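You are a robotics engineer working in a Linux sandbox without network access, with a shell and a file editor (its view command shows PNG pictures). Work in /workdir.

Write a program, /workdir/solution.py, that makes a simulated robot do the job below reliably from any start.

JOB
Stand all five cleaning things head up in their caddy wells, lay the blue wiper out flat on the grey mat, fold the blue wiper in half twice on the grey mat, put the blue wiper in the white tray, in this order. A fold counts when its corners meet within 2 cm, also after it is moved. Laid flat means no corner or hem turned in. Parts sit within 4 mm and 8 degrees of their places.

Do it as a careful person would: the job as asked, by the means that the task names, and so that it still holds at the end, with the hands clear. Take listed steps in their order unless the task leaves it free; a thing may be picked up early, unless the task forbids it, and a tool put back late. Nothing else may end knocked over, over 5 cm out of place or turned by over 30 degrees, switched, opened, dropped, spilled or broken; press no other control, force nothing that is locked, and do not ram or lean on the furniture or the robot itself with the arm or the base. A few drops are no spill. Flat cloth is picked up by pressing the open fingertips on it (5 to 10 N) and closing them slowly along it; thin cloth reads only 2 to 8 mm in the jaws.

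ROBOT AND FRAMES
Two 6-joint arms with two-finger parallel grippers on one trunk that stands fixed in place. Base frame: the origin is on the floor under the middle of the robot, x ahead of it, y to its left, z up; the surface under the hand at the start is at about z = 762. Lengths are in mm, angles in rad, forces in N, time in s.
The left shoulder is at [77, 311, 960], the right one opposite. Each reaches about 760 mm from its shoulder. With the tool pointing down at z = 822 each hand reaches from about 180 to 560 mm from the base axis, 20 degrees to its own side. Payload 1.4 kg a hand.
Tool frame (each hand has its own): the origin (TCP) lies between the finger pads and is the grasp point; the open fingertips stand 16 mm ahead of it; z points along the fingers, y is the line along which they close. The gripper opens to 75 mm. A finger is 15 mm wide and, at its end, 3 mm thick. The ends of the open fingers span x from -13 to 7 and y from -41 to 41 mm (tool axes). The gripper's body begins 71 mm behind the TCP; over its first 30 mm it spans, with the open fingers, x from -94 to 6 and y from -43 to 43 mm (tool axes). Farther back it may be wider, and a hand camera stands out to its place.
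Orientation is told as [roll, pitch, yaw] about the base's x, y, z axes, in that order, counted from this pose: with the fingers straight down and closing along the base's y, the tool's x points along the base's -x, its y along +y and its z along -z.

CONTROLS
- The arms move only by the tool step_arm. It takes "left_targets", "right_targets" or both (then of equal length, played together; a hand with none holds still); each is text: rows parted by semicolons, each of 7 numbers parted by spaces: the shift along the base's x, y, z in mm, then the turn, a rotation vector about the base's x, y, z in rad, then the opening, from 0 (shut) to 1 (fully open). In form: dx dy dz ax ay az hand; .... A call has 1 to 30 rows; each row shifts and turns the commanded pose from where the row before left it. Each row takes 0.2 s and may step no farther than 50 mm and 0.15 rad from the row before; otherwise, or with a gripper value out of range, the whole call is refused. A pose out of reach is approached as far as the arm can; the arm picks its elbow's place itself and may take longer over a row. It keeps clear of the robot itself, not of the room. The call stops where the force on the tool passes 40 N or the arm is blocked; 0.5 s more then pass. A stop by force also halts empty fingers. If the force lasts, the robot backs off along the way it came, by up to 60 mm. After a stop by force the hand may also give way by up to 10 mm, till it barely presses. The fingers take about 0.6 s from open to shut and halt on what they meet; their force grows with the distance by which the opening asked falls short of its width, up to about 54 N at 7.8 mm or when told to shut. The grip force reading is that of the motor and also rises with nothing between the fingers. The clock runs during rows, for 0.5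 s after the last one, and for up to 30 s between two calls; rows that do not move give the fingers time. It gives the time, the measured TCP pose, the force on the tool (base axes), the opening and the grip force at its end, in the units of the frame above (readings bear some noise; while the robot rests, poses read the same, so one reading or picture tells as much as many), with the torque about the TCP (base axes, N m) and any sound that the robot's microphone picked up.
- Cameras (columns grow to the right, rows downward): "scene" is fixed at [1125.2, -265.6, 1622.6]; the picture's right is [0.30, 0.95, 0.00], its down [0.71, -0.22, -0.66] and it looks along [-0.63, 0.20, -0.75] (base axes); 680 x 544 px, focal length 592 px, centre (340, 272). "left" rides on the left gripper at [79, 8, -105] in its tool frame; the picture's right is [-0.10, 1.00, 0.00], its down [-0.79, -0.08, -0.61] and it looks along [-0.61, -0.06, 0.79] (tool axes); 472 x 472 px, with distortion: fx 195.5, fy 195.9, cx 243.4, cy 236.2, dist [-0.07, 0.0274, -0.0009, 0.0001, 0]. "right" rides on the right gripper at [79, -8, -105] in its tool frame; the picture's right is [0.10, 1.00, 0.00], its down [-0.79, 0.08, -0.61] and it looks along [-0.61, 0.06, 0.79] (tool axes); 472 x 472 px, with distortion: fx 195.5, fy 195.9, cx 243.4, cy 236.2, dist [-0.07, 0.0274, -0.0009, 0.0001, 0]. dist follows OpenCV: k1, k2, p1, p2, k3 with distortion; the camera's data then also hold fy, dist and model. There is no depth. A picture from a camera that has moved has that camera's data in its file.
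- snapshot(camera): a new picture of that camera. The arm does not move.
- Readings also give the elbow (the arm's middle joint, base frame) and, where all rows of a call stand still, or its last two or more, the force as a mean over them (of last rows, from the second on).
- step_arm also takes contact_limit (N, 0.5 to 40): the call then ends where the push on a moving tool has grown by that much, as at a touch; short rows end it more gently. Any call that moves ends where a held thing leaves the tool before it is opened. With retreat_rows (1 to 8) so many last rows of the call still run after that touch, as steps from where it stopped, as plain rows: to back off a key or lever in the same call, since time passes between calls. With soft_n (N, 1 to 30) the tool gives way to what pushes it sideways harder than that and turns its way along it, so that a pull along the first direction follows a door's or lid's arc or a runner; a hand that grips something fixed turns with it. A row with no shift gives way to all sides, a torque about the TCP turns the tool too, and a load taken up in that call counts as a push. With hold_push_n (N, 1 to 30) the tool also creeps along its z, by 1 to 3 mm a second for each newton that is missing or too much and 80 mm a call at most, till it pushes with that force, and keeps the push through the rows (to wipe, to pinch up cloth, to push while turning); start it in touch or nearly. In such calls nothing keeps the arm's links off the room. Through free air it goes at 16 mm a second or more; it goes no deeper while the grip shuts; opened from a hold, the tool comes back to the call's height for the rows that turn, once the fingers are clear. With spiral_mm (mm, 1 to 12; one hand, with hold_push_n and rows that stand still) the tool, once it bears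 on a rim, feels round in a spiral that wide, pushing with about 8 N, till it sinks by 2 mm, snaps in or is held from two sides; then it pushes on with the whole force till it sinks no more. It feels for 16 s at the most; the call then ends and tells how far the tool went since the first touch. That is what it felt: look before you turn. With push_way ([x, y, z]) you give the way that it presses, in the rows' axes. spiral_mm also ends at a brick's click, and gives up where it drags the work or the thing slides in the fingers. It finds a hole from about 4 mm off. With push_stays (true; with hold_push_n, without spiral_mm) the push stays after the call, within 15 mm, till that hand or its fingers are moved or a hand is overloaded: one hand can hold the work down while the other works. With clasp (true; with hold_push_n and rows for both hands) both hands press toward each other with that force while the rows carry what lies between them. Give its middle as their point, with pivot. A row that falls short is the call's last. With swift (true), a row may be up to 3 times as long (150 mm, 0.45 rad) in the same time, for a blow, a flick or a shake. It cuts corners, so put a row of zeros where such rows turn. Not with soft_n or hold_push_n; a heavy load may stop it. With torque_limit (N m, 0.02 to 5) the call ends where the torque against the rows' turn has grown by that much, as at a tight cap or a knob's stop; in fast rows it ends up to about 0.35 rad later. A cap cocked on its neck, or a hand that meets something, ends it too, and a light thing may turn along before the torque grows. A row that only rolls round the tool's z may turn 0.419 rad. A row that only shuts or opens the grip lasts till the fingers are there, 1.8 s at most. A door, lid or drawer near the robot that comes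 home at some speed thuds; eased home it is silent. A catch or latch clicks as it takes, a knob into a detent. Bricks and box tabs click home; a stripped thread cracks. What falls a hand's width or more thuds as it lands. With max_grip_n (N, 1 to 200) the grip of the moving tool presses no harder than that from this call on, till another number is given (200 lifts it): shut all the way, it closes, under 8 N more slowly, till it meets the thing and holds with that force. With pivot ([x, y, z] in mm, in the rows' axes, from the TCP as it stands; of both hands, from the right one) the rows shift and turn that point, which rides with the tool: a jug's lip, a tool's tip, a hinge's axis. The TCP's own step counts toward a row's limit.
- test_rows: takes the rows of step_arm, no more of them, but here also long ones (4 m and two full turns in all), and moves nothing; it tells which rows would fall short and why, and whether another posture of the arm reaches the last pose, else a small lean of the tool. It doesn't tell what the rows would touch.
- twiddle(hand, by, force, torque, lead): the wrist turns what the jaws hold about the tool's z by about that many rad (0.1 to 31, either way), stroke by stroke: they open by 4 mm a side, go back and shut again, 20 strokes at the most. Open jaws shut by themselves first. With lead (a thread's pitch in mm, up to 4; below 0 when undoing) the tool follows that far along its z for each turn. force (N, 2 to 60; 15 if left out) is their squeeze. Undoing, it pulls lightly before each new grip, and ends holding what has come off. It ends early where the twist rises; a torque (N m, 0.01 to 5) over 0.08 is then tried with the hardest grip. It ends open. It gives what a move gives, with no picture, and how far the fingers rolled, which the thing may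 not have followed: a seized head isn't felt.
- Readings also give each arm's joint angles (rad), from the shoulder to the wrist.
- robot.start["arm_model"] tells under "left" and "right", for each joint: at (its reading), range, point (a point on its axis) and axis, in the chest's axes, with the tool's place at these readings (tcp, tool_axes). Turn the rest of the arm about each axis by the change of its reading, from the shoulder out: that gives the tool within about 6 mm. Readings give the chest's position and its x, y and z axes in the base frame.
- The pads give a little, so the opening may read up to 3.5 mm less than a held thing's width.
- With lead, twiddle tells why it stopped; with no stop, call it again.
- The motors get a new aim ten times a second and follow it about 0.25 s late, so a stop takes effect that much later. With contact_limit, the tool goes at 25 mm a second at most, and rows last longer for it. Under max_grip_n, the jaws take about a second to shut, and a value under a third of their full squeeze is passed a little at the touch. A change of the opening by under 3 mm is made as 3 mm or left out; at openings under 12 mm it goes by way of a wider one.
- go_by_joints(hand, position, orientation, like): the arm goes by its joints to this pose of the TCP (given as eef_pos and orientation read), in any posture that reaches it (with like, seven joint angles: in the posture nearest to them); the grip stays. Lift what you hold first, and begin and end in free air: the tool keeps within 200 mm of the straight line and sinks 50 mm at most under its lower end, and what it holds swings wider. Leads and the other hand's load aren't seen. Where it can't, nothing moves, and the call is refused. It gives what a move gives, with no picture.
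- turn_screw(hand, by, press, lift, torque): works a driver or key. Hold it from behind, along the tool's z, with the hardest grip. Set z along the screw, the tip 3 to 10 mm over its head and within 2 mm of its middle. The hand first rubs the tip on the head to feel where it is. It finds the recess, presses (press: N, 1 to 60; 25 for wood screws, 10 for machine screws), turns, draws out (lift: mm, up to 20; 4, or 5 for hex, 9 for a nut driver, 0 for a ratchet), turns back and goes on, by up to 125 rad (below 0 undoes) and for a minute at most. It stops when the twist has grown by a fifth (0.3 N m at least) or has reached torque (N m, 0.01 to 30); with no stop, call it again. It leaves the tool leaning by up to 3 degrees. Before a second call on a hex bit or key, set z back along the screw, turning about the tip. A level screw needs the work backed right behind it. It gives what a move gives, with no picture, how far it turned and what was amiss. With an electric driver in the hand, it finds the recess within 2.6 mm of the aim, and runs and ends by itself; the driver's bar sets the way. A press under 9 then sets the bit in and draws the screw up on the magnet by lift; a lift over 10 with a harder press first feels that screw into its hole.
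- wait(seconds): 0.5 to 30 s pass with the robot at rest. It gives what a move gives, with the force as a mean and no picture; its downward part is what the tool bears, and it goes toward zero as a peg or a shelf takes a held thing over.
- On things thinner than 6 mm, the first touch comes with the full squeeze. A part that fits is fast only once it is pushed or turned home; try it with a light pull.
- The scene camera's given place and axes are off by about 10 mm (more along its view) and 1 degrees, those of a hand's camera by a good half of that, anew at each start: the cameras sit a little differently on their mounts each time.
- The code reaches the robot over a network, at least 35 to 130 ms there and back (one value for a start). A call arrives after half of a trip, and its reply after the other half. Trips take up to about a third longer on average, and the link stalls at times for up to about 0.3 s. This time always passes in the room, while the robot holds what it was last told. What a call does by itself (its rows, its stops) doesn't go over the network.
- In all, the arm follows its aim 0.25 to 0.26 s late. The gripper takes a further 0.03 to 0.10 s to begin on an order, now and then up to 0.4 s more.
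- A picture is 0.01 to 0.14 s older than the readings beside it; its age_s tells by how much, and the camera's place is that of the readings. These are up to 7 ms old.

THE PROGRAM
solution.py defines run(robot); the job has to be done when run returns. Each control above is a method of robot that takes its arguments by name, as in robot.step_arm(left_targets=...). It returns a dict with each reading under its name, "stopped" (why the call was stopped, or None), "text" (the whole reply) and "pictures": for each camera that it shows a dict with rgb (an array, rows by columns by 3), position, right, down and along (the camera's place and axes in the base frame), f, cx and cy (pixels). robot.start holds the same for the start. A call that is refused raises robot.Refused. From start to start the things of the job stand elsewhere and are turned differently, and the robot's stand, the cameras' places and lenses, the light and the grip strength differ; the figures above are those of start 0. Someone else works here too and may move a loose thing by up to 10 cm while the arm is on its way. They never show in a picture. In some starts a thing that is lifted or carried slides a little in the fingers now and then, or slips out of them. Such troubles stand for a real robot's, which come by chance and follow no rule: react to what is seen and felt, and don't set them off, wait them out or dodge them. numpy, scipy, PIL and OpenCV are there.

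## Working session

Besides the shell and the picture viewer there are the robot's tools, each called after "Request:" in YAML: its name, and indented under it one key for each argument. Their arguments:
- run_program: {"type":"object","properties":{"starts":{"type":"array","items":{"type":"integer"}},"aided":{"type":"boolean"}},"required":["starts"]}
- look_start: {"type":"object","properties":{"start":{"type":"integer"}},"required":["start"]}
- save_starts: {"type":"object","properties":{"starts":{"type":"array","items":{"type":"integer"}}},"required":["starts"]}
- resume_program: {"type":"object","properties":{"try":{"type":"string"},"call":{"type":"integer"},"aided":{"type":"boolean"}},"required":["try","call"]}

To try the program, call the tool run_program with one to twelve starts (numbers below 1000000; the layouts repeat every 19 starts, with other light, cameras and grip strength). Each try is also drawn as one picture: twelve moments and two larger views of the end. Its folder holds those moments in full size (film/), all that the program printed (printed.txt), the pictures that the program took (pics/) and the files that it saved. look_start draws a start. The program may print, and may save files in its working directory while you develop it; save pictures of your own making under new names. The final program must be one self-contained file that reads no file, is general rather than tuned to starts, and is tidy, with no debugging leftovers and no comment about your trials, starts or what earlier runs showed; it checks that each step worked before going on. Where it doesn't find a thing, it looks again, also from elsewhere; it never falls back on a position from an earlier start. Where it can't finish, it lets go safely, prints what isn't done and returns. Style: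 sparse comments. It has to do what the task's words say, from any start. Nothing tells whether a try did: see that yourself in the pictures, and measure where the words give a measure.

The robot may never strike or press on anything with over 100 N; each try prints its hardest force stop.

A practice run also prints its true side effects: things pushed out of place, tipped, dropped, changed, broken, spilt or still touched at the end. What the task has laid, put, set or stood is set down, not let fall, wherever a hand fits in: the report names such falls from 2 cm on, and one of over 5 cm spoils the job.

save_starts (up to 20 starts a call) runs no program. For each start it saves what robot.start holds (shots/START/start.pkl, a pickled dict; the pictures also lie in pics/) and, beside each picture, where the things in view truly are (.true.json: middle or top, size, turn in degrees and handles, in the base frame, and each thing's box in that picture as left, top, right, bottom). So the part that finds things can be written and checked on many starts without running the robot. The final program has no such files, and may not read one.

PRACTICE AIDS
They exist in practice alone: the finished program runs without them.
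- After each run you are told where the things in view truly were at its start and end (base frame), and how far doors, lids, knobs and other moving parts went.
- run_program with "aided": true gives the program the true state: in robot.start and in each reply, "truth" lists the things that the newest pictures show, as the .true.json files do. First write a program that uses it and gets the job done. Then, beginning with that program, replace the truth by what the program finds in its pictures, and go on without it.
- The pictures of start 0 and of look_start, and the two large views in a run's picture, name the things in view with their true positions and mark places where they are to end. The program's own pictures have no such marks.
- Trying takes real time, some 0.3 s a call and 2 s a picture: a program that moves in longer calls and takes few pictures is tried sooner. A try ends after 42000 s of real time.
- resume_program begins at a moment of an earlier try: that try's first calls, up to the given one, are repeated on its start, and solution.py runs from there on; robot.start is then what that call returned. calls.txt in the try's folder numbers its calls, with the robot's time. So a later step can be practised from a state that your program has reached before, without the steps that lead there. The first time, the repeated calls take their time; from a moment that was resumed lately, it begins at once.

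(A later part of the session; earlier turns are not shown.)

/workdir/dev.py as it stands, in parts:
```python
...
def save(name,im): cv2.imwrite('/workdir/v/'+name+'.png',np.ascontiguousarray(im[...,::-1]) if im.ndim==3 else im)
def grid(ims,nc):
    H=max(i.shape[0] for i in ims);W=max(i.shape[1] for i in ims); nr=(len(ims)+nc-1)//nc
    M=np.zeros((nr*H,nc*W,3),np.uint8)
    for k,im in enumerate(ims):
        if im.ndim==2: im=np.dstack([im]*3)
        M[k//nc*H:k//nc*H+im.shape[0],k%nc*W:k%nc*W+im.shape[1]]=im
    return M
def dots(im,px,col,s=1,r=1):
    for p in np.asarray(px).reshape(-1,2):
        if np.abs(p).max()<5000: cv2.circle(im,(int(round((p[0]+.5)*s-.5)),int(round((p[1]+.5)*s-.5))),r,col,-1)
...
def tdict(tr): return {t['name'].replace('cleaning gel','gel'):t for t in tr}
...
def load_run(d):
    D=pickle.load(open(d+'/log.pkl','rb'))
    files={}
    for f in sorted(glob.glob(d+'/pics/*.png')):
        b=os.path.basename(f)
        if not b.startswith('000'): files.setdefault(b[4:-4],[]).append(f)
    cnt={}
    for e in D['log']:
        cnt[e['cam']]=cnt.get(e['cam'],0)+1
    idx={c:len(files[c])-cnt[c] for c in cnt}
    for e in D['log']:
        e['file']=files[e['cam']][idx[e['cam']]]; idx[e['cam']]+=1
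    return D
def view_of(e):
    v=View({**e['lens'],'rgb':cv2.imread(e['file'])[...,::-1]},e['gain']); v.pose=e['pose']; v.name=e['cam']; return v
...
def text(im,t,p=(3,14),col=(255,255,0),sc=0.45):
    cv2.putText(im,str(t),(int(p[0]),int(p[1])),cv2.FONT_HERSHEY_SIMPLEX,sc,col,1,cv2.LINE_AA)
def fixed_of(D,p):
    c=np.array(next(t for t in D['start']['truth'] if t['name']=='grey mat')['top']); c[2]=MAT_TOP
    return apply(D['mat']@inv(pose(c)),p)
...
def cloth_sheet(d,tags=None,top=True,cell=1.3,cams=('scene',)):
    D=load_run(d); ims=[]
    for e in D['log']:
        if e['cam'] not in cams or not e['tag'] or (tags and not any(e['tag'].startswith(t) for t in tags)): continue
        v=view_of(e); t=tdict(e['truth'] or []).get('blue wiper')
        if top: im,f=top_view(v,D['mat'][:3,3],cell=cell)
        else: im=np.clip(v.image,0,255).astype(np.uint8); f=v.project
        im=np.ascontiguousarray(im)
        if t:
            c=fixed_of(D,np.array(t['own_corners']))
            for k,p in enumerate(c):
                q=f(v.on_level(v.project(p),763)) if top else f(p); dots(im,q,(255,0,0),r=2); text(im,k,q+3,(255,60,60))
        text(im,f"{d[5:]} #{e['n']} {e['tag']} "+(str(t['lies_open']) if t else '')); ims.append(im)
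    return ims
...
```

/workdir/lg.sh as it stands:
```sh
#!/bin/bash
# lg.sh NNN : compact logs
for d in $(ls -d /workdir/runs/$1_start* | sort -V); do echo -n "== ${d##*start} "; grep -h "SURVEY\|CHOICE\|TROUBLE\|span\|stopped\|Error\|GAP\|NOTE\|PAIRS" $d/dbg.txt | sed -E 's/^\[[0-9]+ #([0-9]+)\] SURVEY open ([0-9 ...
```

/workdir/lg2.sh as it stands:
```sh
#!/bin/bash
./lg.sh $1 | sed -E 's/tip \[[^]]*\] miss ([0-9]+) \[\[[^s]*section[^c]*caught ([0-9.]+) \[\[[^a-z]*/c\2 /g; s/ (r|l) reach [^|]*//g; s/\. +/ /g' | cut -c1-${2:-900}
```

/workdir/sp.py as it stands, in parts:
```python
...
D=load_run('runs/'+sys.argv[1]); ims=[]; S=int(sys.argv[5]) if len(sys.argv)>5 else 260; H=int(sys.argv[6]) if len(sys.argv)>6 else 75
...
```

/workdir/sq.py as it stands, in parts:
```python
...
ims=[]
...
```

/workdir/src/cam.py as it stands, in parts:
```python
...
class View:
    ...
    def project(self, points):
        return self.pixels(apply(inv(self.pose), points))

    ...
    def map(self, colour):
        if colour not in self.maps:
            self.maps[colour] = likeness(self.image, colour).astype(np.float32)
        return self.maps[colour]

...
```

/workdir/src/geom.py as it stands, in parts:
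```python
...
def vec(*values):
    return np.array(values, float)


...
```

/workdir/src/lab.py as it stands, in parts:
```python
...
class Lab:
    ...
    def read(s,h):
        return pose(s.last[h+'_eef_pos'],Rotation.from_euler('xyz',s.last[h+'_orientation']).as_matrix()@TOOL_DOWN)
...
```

```bash
cd /workdir && ./lg2.sh 098 2200
```

```text
== 38 |#226 0.27 drag0.0 [3] [1] r0.0 r0.0 r8.7 c1.9 s300 |#294 0.57 hems [0.4, 5.8, 12.0] hem [2 1] [2 3] r1.9 l1.9 s219 |#323 0.98 flaws 13 7 [4 5 0 2] [3 6 1 2] true [4 8 7 7] r1.9 l1.9 s274 |#356 0.51 1 [11 1] xy [11 1] misfit 4 4 [6 6 5 7] True under 0.5 [-0.3  1.4 -2.2] [0.3 -1.2  2.5] clamp 2.2 z axis [4.8 -0.2 -8.8] [-1 -43.1  45.2] |#381 0.26 2 [9 8 2 7 10 7] xy [9 7 1 6 10 7] misfit 3 2 [4 3 5 4] True r4.3 |#404 0.21 tray [13 12 7 25 19 7] xy [13 12 7 25 18 7] in tray [-41.8 -72.5] [100.7  83.6] END 0 
== 39 |#176 0.23 drag-0.4 [3] [4] r2.2 c2.2 s286 |#221 0.48 hems [2.5, 3.5, 4.9] hem [0 1] [1 0] r2.0 l2.0 s218 |#252 0.96 flaws 14 4 [7 3 3 2] [6 3 2 0] true [6 4 2 8] hems [0.9, 1.1] hem [2 3] [2 2] r2.0 l2.0 s217 |#289 0.98 flaws 5 3 [4 2 4 2] [3 2 4 1] true [4 3 3 4] r1.8 l2.0 s272 |#323 0.51 1 [2 5] xy [2 5] misfit 5 2 [6 5 5 3] True under 0.5 [1 -0 2.3] [-0.2 -3.5  3.2] clamp 1.6 z axis [4.7 -0.1 -8.8] [-3.5 -43.7  47.5] |#349 0.36 2 [2 63 62] xy [2 60 59] misfit 103 15 [36 1 5 1] True TROUBLE SETBACK the second fold came out askew|#350 0.36 1 [2 63 62] xy [2 60 59] misfit 156 14 [36 2 6 1] True |#351 0.36 drag-0.4 [2] [2] r3.1 c2.0 s245 |#394 0.43 hems [1.7, 7.0, 9.7] hem [2 1] [5 5] r0.0 l2.0 r0.0 r1.8 s203 |#446 0.94 hems [0.4, 0.7, 6.1] hem [2 1] [1 4] TROUBLE a move lies beyond the left arm's reach|#466 0.92 flaws 22 8 [6 4 6 4] [2 4 3 2] true [5 4 8 2] hems [0.4, 1.0] hem [0 3] [2 2] r1.8 l1.8 s218 |#502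 0.98 flaws 6 4 [4 4 3 3] [3 4 1 1] true [5 2 5 3] r2.0 l2.0 s273 |#536 0.51 1 [8 10] xy [8 9] misfit 7 3 [7 7 3 4] True under 0.5 [-0.2  0.2  2.7] [0.9 -3.4 -0.7] clamp 1.8 z axis [4.7 -0.2 -8.8] [-5.8 -42.7  49.5] |#562 0.27 2 [9 24 14 15 5 10] xy [9 23 14 14 5 9] misfit 6 5 [5 3 4 10] True r3.2 r7.7 |#597 0.25 tray [6 56 53 60 53] xy [6 56 53 59 53] in tray [-93.8  32.6] [91.4 189.2] TROUBLE SETBACK the blue wiper isn't in the tray|#598 0.25 2 [6 56 53 60 53] xy [6 56 53 59 53] misfit 68 41 [6 15 12 43] False |#599 0.25 drag0.0 [3] [93] r2.7 c1.6 s244 |#643 0.54 hems [2.8, 4.0, 11.8] drag0.0 [2] [1] r2.0 c0.0 c0.0 c2.0 s320 |#723 0.57 hems [1.4, 7.0, 10.3] hem [3 0] [4 1] r1.8 l2.0 s202 |#752 0.95 flaws 17 9 [11 10 2 4] [8 5 2 4] true [7 9 6 8] |#776 0.96 flaws 11 5 [12 4 3 4] [9 3 2 4] true [7 5 5 9] r1.8 l2.0 s277 |#810 0.67 turned 1 7 turned 2 4 |#816 0.67 hems [0.7, 9.6, 13.6] hem [2 1] [5 1] r0.0 l2.0 r0.0 r0.0 TROUBLE the fingers don't get hold of the blue wiper|#857 0.65 drag0.0 [1] [2] r2.0 c5.4 s255 |#901 0.47 hems [2.8, 8.6, 10.1] drag0.0 [3] [75] stopped None ["row 5 (row 5: the arm would meet the robot's body; short by 6.0 mm and 0.017 rad)"] stopped None ["row 1 (row 1: the arm would meet the robot's body; short by 19.0 mm and 0.035 ra
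== 40 TROUBLE the alcohol dispenser has slipped in the fingers
== 41 |#179 0.27 drag0.0 [3] [3] r1.9 c1.8 s303 |#223 0.53 hems [0.8, 4.4, 5.6] hem [0 1] [2 1] r1.8 l1.8 s218 |#251 0.97 flaws 9 4 [7 1 3 2] [5 1 4 2] true [5 5 2 9] r1.8 l1.8 s275 |#283 0.49 1 [6 1] xy [6 1] misfit 9 5 [5 8 2 3] True under 0.5 [1 -1.6  0.5] [-0.2 -3.7  3.9] clamp 2.2 z axis [4.8  0.1 -8.8] [0.2 -41.4  47] |#308 0.26 2 [10 10 11 1 15 15] xy [9 9 11 0 15 15] misfit 6 2 [3 4 7 9] True r1.9 r2.5 r4.0 TROUBLE SETBACK the fingers don't get all layers of the blue wiper|#355 0.26 2 [41 25 29 17 15 11] xy [40 25 29 17 14 11] misfit 5 4 [2 4 3 6] True r3.8 r8.5 |#394 0.32 tray [87 93] xy [80 87] in tray [-19.7 -125.5] [178 79.9] TROUBLE SETBACK the blue wiper isn't in the tray|#395 0.32 2 [87 93] xy [80 87] misfit 46 25 [17 21 10 1] False |#396 0.32 drag0.4 [0] [117] r3.1 c1.6 there is no room to carry the blue wiper|#434 0.18 drag0.0 [3] [11] r2.1 c1.8 s231 |#479 0.45 hems [3.0, 3.1, 8.4] drag0.0 [0] [3] r1.9 c2.5 s236 |#523 0.33 drag0.0 [2] [13] r0.0 r1.2 c0.6 s486 |#590 0.29 drag0.2 [0] [7] TROUBLE the hands can't get at the blue wiper|#594 0.29 drag0.2 [0] [7] TROUBLE the hands can't get at the blue wiper|#598 0.29 drag0.2 [0] [7] TROUBLE the hands can't get at the blue wiper|#602 0.29 drag0.2 [0] [7] TROUBLE the hands can't get at the blue wiper|#606 0.29 TROUBLE SETBACK the blue wiper could not be laid flat
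== 42 |#234 0.25 drag0.0 [3] [27] r1.7 c1.5 s310 |#278 0.57 hems [0.3, 3.3, 6.1] hem [2 1] [2 2] r2.1 l1.7 s218 |#310 0.97 flaws 14 5 [8 4 3 0] [3 3 3 2] true [4 6 4 4] |#327 0.97 flaws 12 6 [6 3 4 1] [3 4 3 1] true [4 6 3 4] r1.5 l1.7 s279 |#360 0.51 1 [11 7] xy [11 6] misfit 10 3 [7 7 2 5] True under 0.5 [-0.2  0.9  4.3] [0.8 -1.9  2.4] clamp 2.1 z axis [5.1  0.5 -8.6] [-0.6 -38.9  46.7] |#386 0.28 2 [9 18 44 9 35 26] xy [9 18 44 9 35 26] misfit 14 4 [1 8 5 19] True TROUBLE SETBACK the second fold came out askew|#387 0.28 1 [9 18 44 9 35 26] xy [9 18 44 9 35 26] misfit 148 4 [1 7 6 20] True |#388 0.28 drag0.0 [3] [126] TROUBLE the hands can't get at the blue wiper|#392 0.28 drag0.0 [3] [126] TROUBLE the hands can't get at the blue wiper|#396 0.28 drag0.0 [3] [125] TROUBLE the hands can't get at the blue wiper|#400 0.28 drag-0.4 [0] [0] r3.0 c2.5 there is no room to carry the blue wiper|#440 0.2 drag0.0 [1] [9] r8.6 c1.7 s276 |#484 0.49 hems [0.7, 5.2, 8.3] hem [0 3] [2 3] r1.7 l1.7 s218 |#514 0.93 hems [0.6, 0.6] hem [0 3] [2 2] r1.7 l1.7 s218 |#545 0.94 flaws 14 7 [5 2 10 1] [4 2 13 1] true [5 7 20 3] |#563 0.94 flaws 15 7 [5 1 12 1] [3 1 14 1] true [5 9 20 2] r2.1 l1.7 s272 |#597 0.65 turned 1 4 turned 2 2 |#604 0.65 hems [0.5, 9.1] hem [1 2] [1 1] r1.9 l1.7 s217 |#635 0.97 TROUBLE SETBACK the blue wiper could not be laid flat
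== 43 TROUBLE the alcohol dispenser isn't where it was seen|#224 0.26 drag0.0 [3] [3] r2.1 c1.9 s310 |#268 0.55 hems [2.0, 4.3, 5.0] hem [3 2] [5 2] r1.7 l1.9 s201 |#298 0.96 flaws 13 7 [4 0 6 8] [1 4 5 6] true [3 2 10 6] |#317 0.97 flaws 11 8 [4 0 6 7] [1 5 4 6] true [3 2 12 5] r1.9 l1.9 s276 |#351 0.5 1 [6 8] xy [6 8] misfit 22 12 [2 3 4 11] True TROUBLE SETBACK the first fold came out askew|#352 0.5 drag0.0 [2] [136] r2.9 c1.9 s213 TROUBLE there is no room to lay the blue wiper down|#395 0.28 drag-0.6 [0] [27] r2.5 c2.1 s180 TROUBLE there is no room to lay the blue wiper down|#438 0.24 drag-0.2 [1] [129] r1.9 c1.9 there is no room to carry the blue wiper|#475 0.18 drag0.0 [3] [65] r2.1 c1.9 s261 |#521 0.51 hems [2.7, 6.7, 11.0] drag0.0 [1] [9] r1.9 c2.1 s306 |#566 0.63 hems [2.6, 10.0] drag-0.2 [0] [105] r2.7 c2.5 s202 TROUBLE there is no room to lay the blue wiper down|#609 0.25 drag0.0 [1] [57] r2.1 c1.7 s216 TROUBLE there is no room to lay the blue wiper down|#652 0.27 drag0.0 [3] [5] r2.5 c2.9 s237 TROUBLE there is no room to lay the blue wiper down|#696 0.24 TROUBLE SETBACK the blue wiper could not be laid flat
== 44 
== 47 |#179 0.32 drag0.0 [3] [4] r2.0 c2.0 s285 |#222 0.5 hems [1.5, 5.3, 6.1] hem [0 1] [4 2] r1.7 l2.0 s216 |#252 0.97 flaws 8 8 [4 1 3 2] [4 2 3 2] true [6 5 3 6] r2.0 l1.7 s249 |#285 0.5 1 [21 4] xy [21 4] misfit 10 6 [14 0 3 4] True under 0.5 [0.3 -1.2  1.7] [-0.7 -3.3  2.9] clamp 2.3 z axis [5.5  1 -8.3] [1.5 -42.5  46.7] |#312 0.24 2 [44 48 35 5 29 28] xy [26 31 33 5 15 14] misfit 10 3 [2 3 5 3] True r11.6 |#333 0.26 tray [57 24] xy [41 22] in tray [-99.4 -39.9] [101 102.9] END 0 
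== 50 |#229 0.27 drag-0.2 [3] [2] stopped None ["row 5 (row 5: the arm would meet the robot's body; short by 7.0 mm and 0.017 rad)"] stopped None ["row 1 (row 1: the arm would meet the robot's body; short by 20.0 mm and 0.07 rad)"] stopped None ["row 1 (row 1: the arm would meet the robot's body; short by 16.0 mm and 0.052 rad)"] stopped None ["row 1 (row 1: the arm would meet the robot's body; short by 12.0 mm and 0.035 rad)"] r2.2 c3.2 s269 |#275 0.34 drag0.0 [1] [3] r3.2 c0.0 c1.8 s250 |#338 0.43 hems [2.7, 12.5] drag-0.4 [3] [69] r0.0 TROUBLE the hands can't get at the blue wiper|#354 0.43 hems [2.4, 7.8, 12.1] hem [1 0] [4 8] r1.2 l1.6 s259 |#387 0.96 flaws 11 9 [6 27 4 16] [3 21 5 4] true [2 46 3 5] |#413 0.95 flaws 8 9 [7 28 4 17] [4 22 6 5] true [3 45 3 5] r0.0 l1.8 r0.0 r1.8 s276 |#468 0.66 turned 1 3 turned 2 2 |#475 0.66 hems [1.9, 9.7] hem [2 3] [2 3] LEFT r0.0 l1.6 r1.6 s206 |#516 0.97 flaws 8 10 [24 5 3 2] [24 6 0 6] true [34 7 6 4] |#534 0.98 flaws 7 4 [9 4 3 2] [6 5 1 4] true [16 7 6 4] r1.8 l1.8 s277 |#567 0.49 1 [6 17] xy [5 7] misfit 10 4 [7 5 1 3] True under 0.5 [0.1 -0.1 -2.5] [-1.8 -2.2  3.4] clamp 2.0 z axis [4.8 -0 -8.8] [-2.1 -41.3  47.1] |#592 0.26 2 [8 14 6 11 7 9] xy [8 13 6 10 6 7] misfit 3 4 [8 3 8 3] True r10.4 |#614 0.23 tray [21 74 73 60 70] xy [21 74 73 60 70] in tray [-87.9 -37.6] [69.9 112.9] END 0 
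== 51 |#179 0.35 drag0.0 [3] [47] TROUBLE the hands can't get at the blue wiper|#185 0.35 drag0.0 [3] [46] TROUBLE the hands can't get at the blue wiper|#191 0.35 drag0.0 [3] [14] r1.6 c0.0 c6.8 s325 |#256 0.74 hems [0.7, 2.3, 6.2] hem [2 1] [1 2] r1.9 l1.9 s220 |#285 0.97 flaws 14 7 [7 4 4 2] [5 4 3 1] true [6 5 6 6] hems [0.8, 1.1] hem [0 3] [3 2] r1.9 l1.9 s219 |#322 0.97 hems [0.4, 1.4] hem [2 1] [1 3] r1.6 l1.6 s221 |#354 0.93 hems [1.3, 1.6] hem [2 1] [1 28] r1.9 l1.9 s192 |#385 0.95 flaws 22 13 [12 2 24 6] [12 2 17 12] true [18 3 33 11] |#419 0.96 flaws 8 33 [7 2 31 8] [6 3 39 4] true [11 3 53 4] r1.9 l1.9 s274 |#452 0.7 turned 1 5 turned 2 2 |#459 0.7 hems [0.6, 9.8] hem [3 0] [2 2] r1.9 l1.9 s221 |#490 0.92 TROUBLE SETBACK the blue wiper could not be laid flat
== 54 TROUBLE the caddy isn't where it was seen
== 56 |#217 0.29 drag0.0 [3] [26] r2.1 c2.0 s289 |#262 0.46 hems [0.8, 5.5, 7.7] hem [0 1] [1 2] r2.0 l2.0 s216 |#291 0.97 flaws 10 6 [5 6 3 3] [3 4 2 4] true [2 9 2 12] r1.8 l1.8 s274 |#324 0.5 1 [4 4] xy [4 4] misfit 17 9 [4 4 2 5] True under 0.5 [1.2 0.3 2] [-0.2 -2.6  3.1] clamp 2.0 z axis [4.7 -0.1 -8.8] [-3.3 -41 46.7] |#350 0.34 2 [3 14 15] xy [3 12 14] misfit 80 17 [34 1 4 1] True TROUBLE SETBACK the second fold came out askew|#351 0.34 1 [3 14 15] xy [3 12 14] misfit 154 17 [34 1 4 1] True |#352 0.34 drag-0.4 [2] [3] LEFT r3.0 c2.2 s248 |#399 0.37 hems [2.4, 3.7, 6.3] hem [2 1] [5 1] r2.2 l1.6 s333 |#437 0.74 drag-0.8 [1] [3] r1.8 c1.8 s301 |#483 0.57 hems [0.7, 6.0, 13.8] hem [2 3] [3 3] r1.8 l2.0 s218 |#514 0.97 flaws 17 5 [10 4 0 2] [5 4 0 1] true [5 5 7 4] |#533 0.97 flaws 15 5 [10 4 0 3] [6 5 1 1] true [6 7 5 4] hems [0.5, 1.0] hem [0 1] [2 1] r1.8 l1.8 s217 |#571 0.99 flaws 6 5 [5 2 2 2] [3 4 2 2] true [5 3 5 3] r1.8 l1.8 s274 |#603 0.51 1 [9 7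] xy [9 6] misfit 16 7 [5 1 3 7] True under 0.5 [4.2 -1.2  2.2] [0.7 -4.5  4.9] clamp 0.0 TROUBLE SETBACK the fingers don't hold the blue wiper|#628 0.5 1 [10 4] xy [10 4] misfit 17 8 [9 6 2 9] True under 0.5 [3.6 -0.4  2.1] [1.1 -4.3  5.5] clamp 2.0 z axis [4.9  0.1 -8.7] [-8.6 -45.5  41.1] |#656 0.26 2 [2 19 8 20 8 27] xy [1 19 8 20 8 27] misfit 18 4 [1 8 2 5] True r4.7 |#678 0.21 tray [5 21 21 19 26 40] xy [5 21 21 19 26 40] in tray [-49.4 -77.8] [89.3 84.2] END 0 
```

```bash
cd /workdir && cat sq.py sv3.py sp.py; cat > cv.py <<'E'
# cv.py ncols size run_start:lo-hi[/tag,tag] ... : upright crops of hand views / scene crops round the cloth, with true corners
exec(open('dev.py').read())
nc,S=int(sys.argv[1]),int(sys.argv[2]); ims=[]
for a in sys.argv[3:]:
    a,_,tags=a.partition('/'); r,rg=a.split(':'); r=r.replace('_','_start'); D=load_run('runs/'+r)
    rgs=[list(map(int,x.split('-'))) for x in rg.split(',')]
    for e in D['log']:
        if not any(x[0]<=e['n']<=x[-1] for x in rgs) or tags and e['tag'] not in tags.split(','): continue
        v=view_of(e); t=tdict(e['truth'] or []).get('blue wiper'); im=np.clip(v.raw*v.image.mean((0,1))/v.raw.mean((0,1))*1.15,0,255).astype(np.uint8)
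        c=fixed_of(D,np.array(t['own_corners'])) if t else np.zeros((0,3)); px=v.project(c)
        if e['cam']=='scene':
            m=ndimage.label(v.map('wiper')>.6)[0]; m=m==1+np.bincount(m.ravel())[1:].argmax(); ys,xs=np.nonzero(m)
            h=max(np.ptp(xs),np.ptp(ys))//2+14; o=vec((xs.min()+xs.max())//2-h,(ys.min()+ys.max())//2-h); w=2*h
        else:
            w=int(os.environ.get('W',260)); o=vec(243-w//2,215-w*.6)
        s=S/w; A=np.array([[s,0,-o[0]*s],[0,s,-o[1]*s]])
        if e['cam']!='scene': A=np.array([[-1,0,S],[0,-1,S]])@np.r_[A,[[0,0,1]]]
        im=cv2.warpAffine(im,A,(S,S),flags=cv2.INTER_CUBIC)
        for k,p in enumerate(px): dots(im,A@np.r_[p,1],[(255,0,0),(0,255,0),(255,255,0),(255,0,255)][k],r=2)
        text(im,f"{r[9:]} #{e['n']} {e['tag']}"); ims.append(im)
save('a',grid(ims,nc))
E
python3 cv.py 7 250 098_38:357-381/tent,before,under,shut,arc,survey,hover 098_39:324-349/tent,before,under,shut,arc,survey,hover 098_42:361-386/tent,before,under,shut,arc,survey,hover 098_47:286-312/tent,before,under,shut,arc,survey,hover 098_56:325-350/tent,before,under,shut,arc,survey,hover
```

```text
exec(open('dev.py').read())
# sq.py run tags ncols : hand-camera crops and rectified scene views
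ims=[]
for d in sorted(glob.glob('runs/'+sys.argv[1]),key=lambda d:int(d.split('start')[1])):
  D=load_run(d); tags=tuple(sys.argv[2].split(',')); S=int(sys.argv[4]) if len(sys.argv)>4 else 300
  for e in D['log']:
    t=e['tag'] or ''
    if not t.startswith(tags): continue
    v=view_of(e)
    if e['cam']=='scene':
        w=next((x for x in e['truth'] if x['name']=='blue wiper'),None)
        if not w: continue
        c=v.project(fixed_of(D,np.array(w['centre']))).astype(int); h=int(np.clip(np.abs(v.project(fixed_of(D,np.array(w['own_corners'])))-c).max()+14,55,120))
    else: c=v.project(tip_of(e['tools'][e['cam']])).astype(int); h=105 if t.startswith('sc') else 130
    c=np.clip(c,h,[v.width-h,v.height-h]); im=cv2.resize(np.clip(v.image[c[1]-h:c[1]+h,c[0]-h:c[0]+h]*1.15,0,255).astype(np.uint8),(S,S),interpolation=cv2.INTER_CUBIC)
    if e['cam']!='scene': im=np.ascontiguousarray(im[::-1,::-1])
    text(im,f"{d.split('start')[1]} {e['n']} {t}"); ims.append(im)
save('a',grid(ims,int(sys.argv[3])))
exec(open('dev.py').read())
# sv3.py ncols cell run:n,n,n run:n ... : top views of the given surveys (n = call numbers; 'a' = all), with corners found
ims=[]; cell=float(sys.argv[2])
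for a in sys.argv[3:]:
    run,ns=a.split(':'); run=run.replace('_','_start'); D=load_run('runs/'+run)
    for e in D['log']:
        if e['cam']!='scene' or (e['tag']!='survey' if ns=='a' else str(e['n']) not in ns.split(',')): continue
        v=view_of(e)
        try: S=Sheet(v)
        except Trouble: continue
        im,f=top_view(v,S.middle,half=int(os.environ.get('H',215)),cell=cell); im=np.ascontiguousarray(np.clip(im*1.15,0,255).astype(np.uint8))
        for c in S.corners: cv2.circle(im,tuple(int(x) for x in f(c.point)),4,(255,255,0),1,cv2.LINE_AA)
        for p in e.get('marks',[]): cv2.circle(im,tuple(int(x) for x in f(p)),8,(0,255,0),1,cv2.LINE_AA)
        t=tdict(e['truth'] or []).get('blue wiper')
        if t:
            for k,p in enumerate(fixed_of(D,np.array(t['own_corners']))): q=f(v.on_level(v.project(p),763)); dots(im,q,(255,0,0),r=2); text(im,k,q+3,(255,60,60),0.4)
        text(im,f"{run.split('start')[1]} #{e['n']} {t['lies_open'] if t else ''}"); ims.append(im)
save('a',grid(ims,int(sys.argv[1])))
exec(open('dev.py').read())
# sp.py run first last ncols [size] [half]: all pictures of a stretch of calls, hand pictures upright
D=load_run('runs/'+sys.argv[1]); ims=[]; S=int(sys.argv[5]) if len(sys.argv)>5 else 260; H=int(sys.argv[6]) if len(sys.argv)>6 else 75
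for e in D['log']:
    if not int(sys.argv[2])<=e['n']<=int(sys.argv[3]) or (os.environ.get('TAGS') and not (e['tag'] or '').startswith(tuple(os.environ['TAGS'].split(',')))): continue
    v=view_of(e)
    if e['cam']=='scene':
        w=next((x for x in e['truth'] if x['name']=='blue wiper'),None)
        if not w: continue
        c=v.project(fixed_of(D,np.array(w['centre']))).astype(int); h=int(np.clip(np.abs(v.project(fixed_of(D,np.array(w['own_corners'])))-c).max()+14,55,150))
    else: c=v.project(tip_of(e['tools'][e['cam']])).astype(int)-[0,H//3]; h=H if e['tag']!='hang' else 150
    c=np.clip(c,h,[v.width-h,v.height-h]); im=cv2.resize(np.clip(v.image[c[1]-h:c[1]+h,c[0]-h:c[0]+h]*1.15,0,255).astype(np.uint8),(S,S),interpolation=cv2.INTER_CUBIC)
    if e['cam']!='scene': im=np.ascontiguousarray(im[::-1,::-1])
    text(im,f"{e['n']} {e['cam'][0]} {e['tag']}"); ims.append(im)
save('a',grid(ims,int(sys.argv[4])))
```

View /workdir/v/a.png

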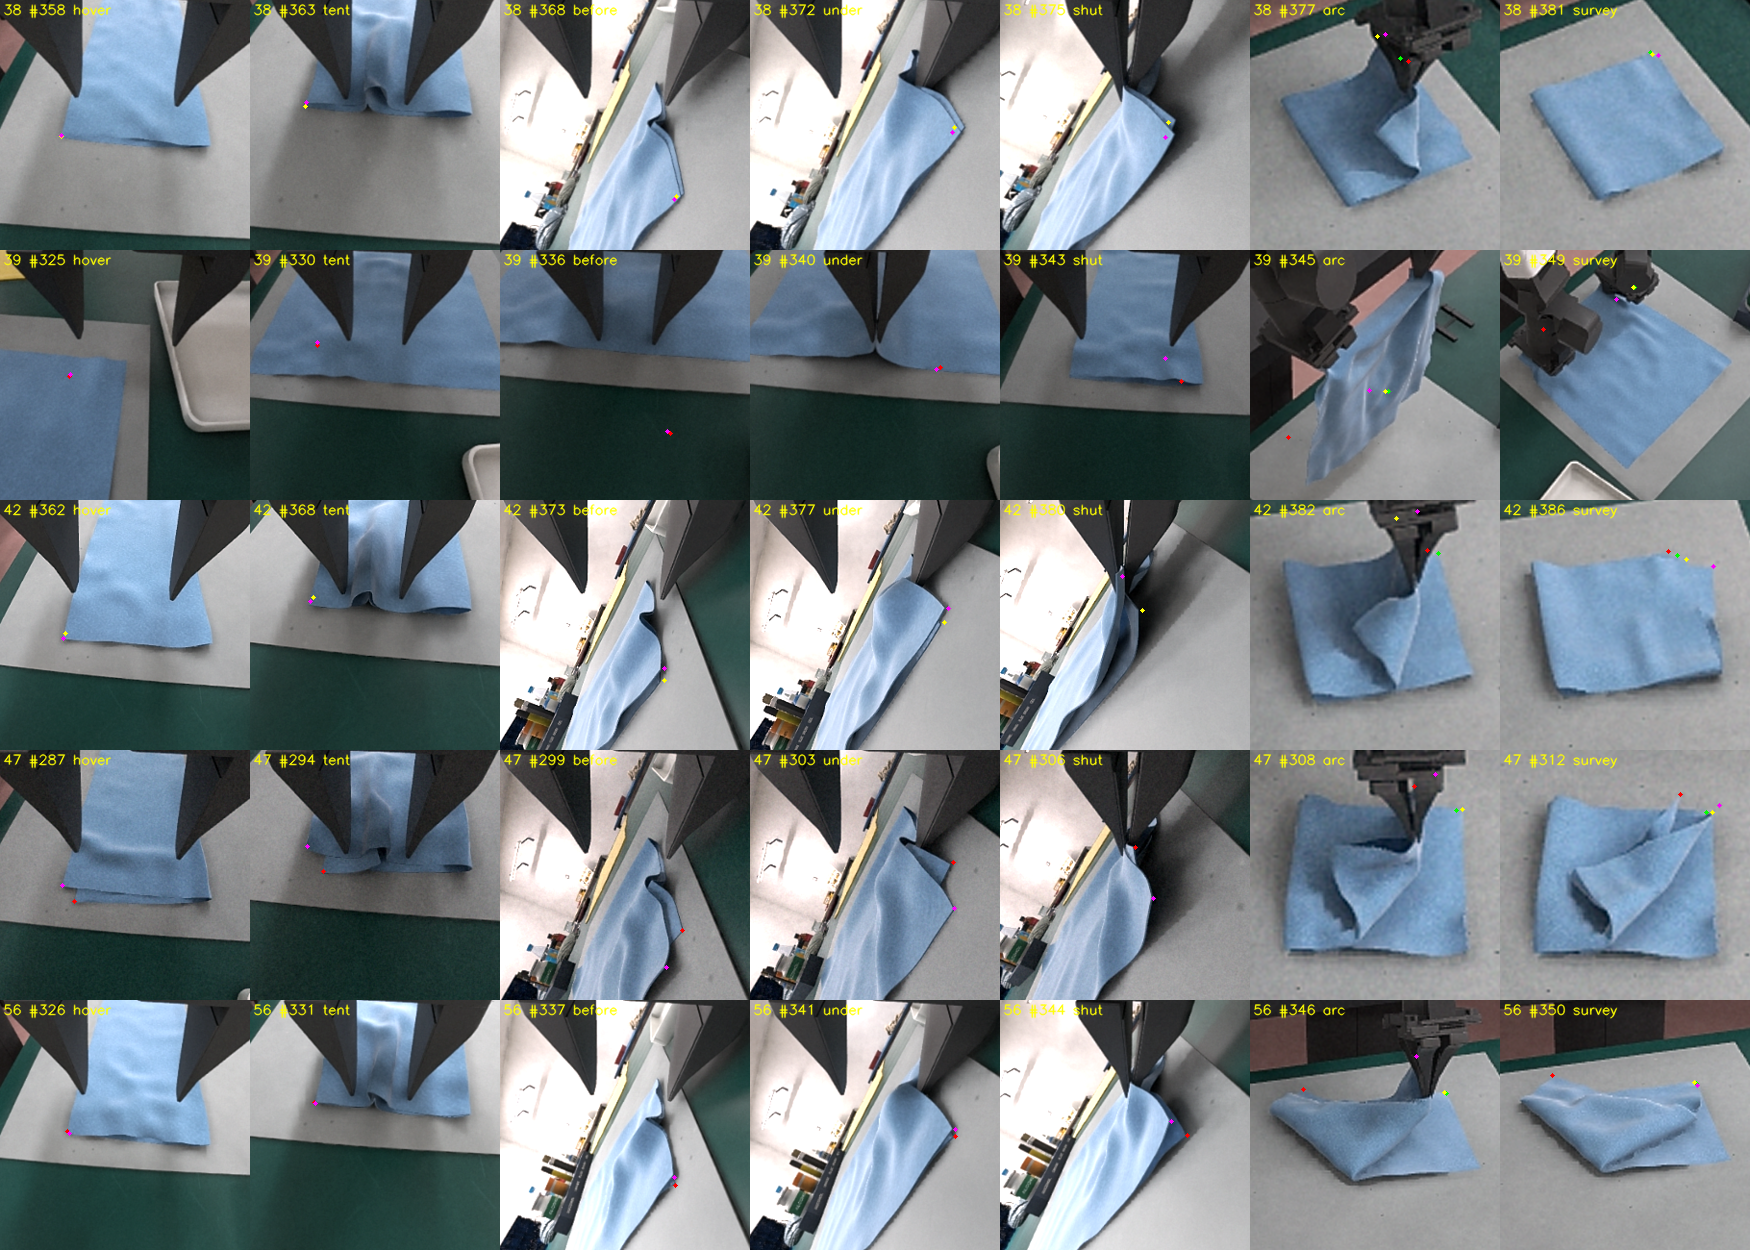

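```bash
cd /workdir && python3 - <<'E'
s=open('dev.py').read()
s=s.replace("for f in sorted(glob.glob(d+'/pics/*.png')):","for f in sorted(glob.glob(d+'/pics/*.png'),key=lambda f:int(os.path.basename(f).split('_')[0])):").replace("files.setdefault(b[4:-4],[])","files.setdefault(b.split('_')[1][:-4],[])")
open('dev.py','w').write(s)
E
T=hover,tent,lifted,arc,opened,survey; W=230 python3 cv.py 6 290 098_38:382-404/$T 098_50:593-614/$T 098_56:657-678/$T 098_41:309-323/$T 098_39:578-597/$T
```

```text
(no output)
```

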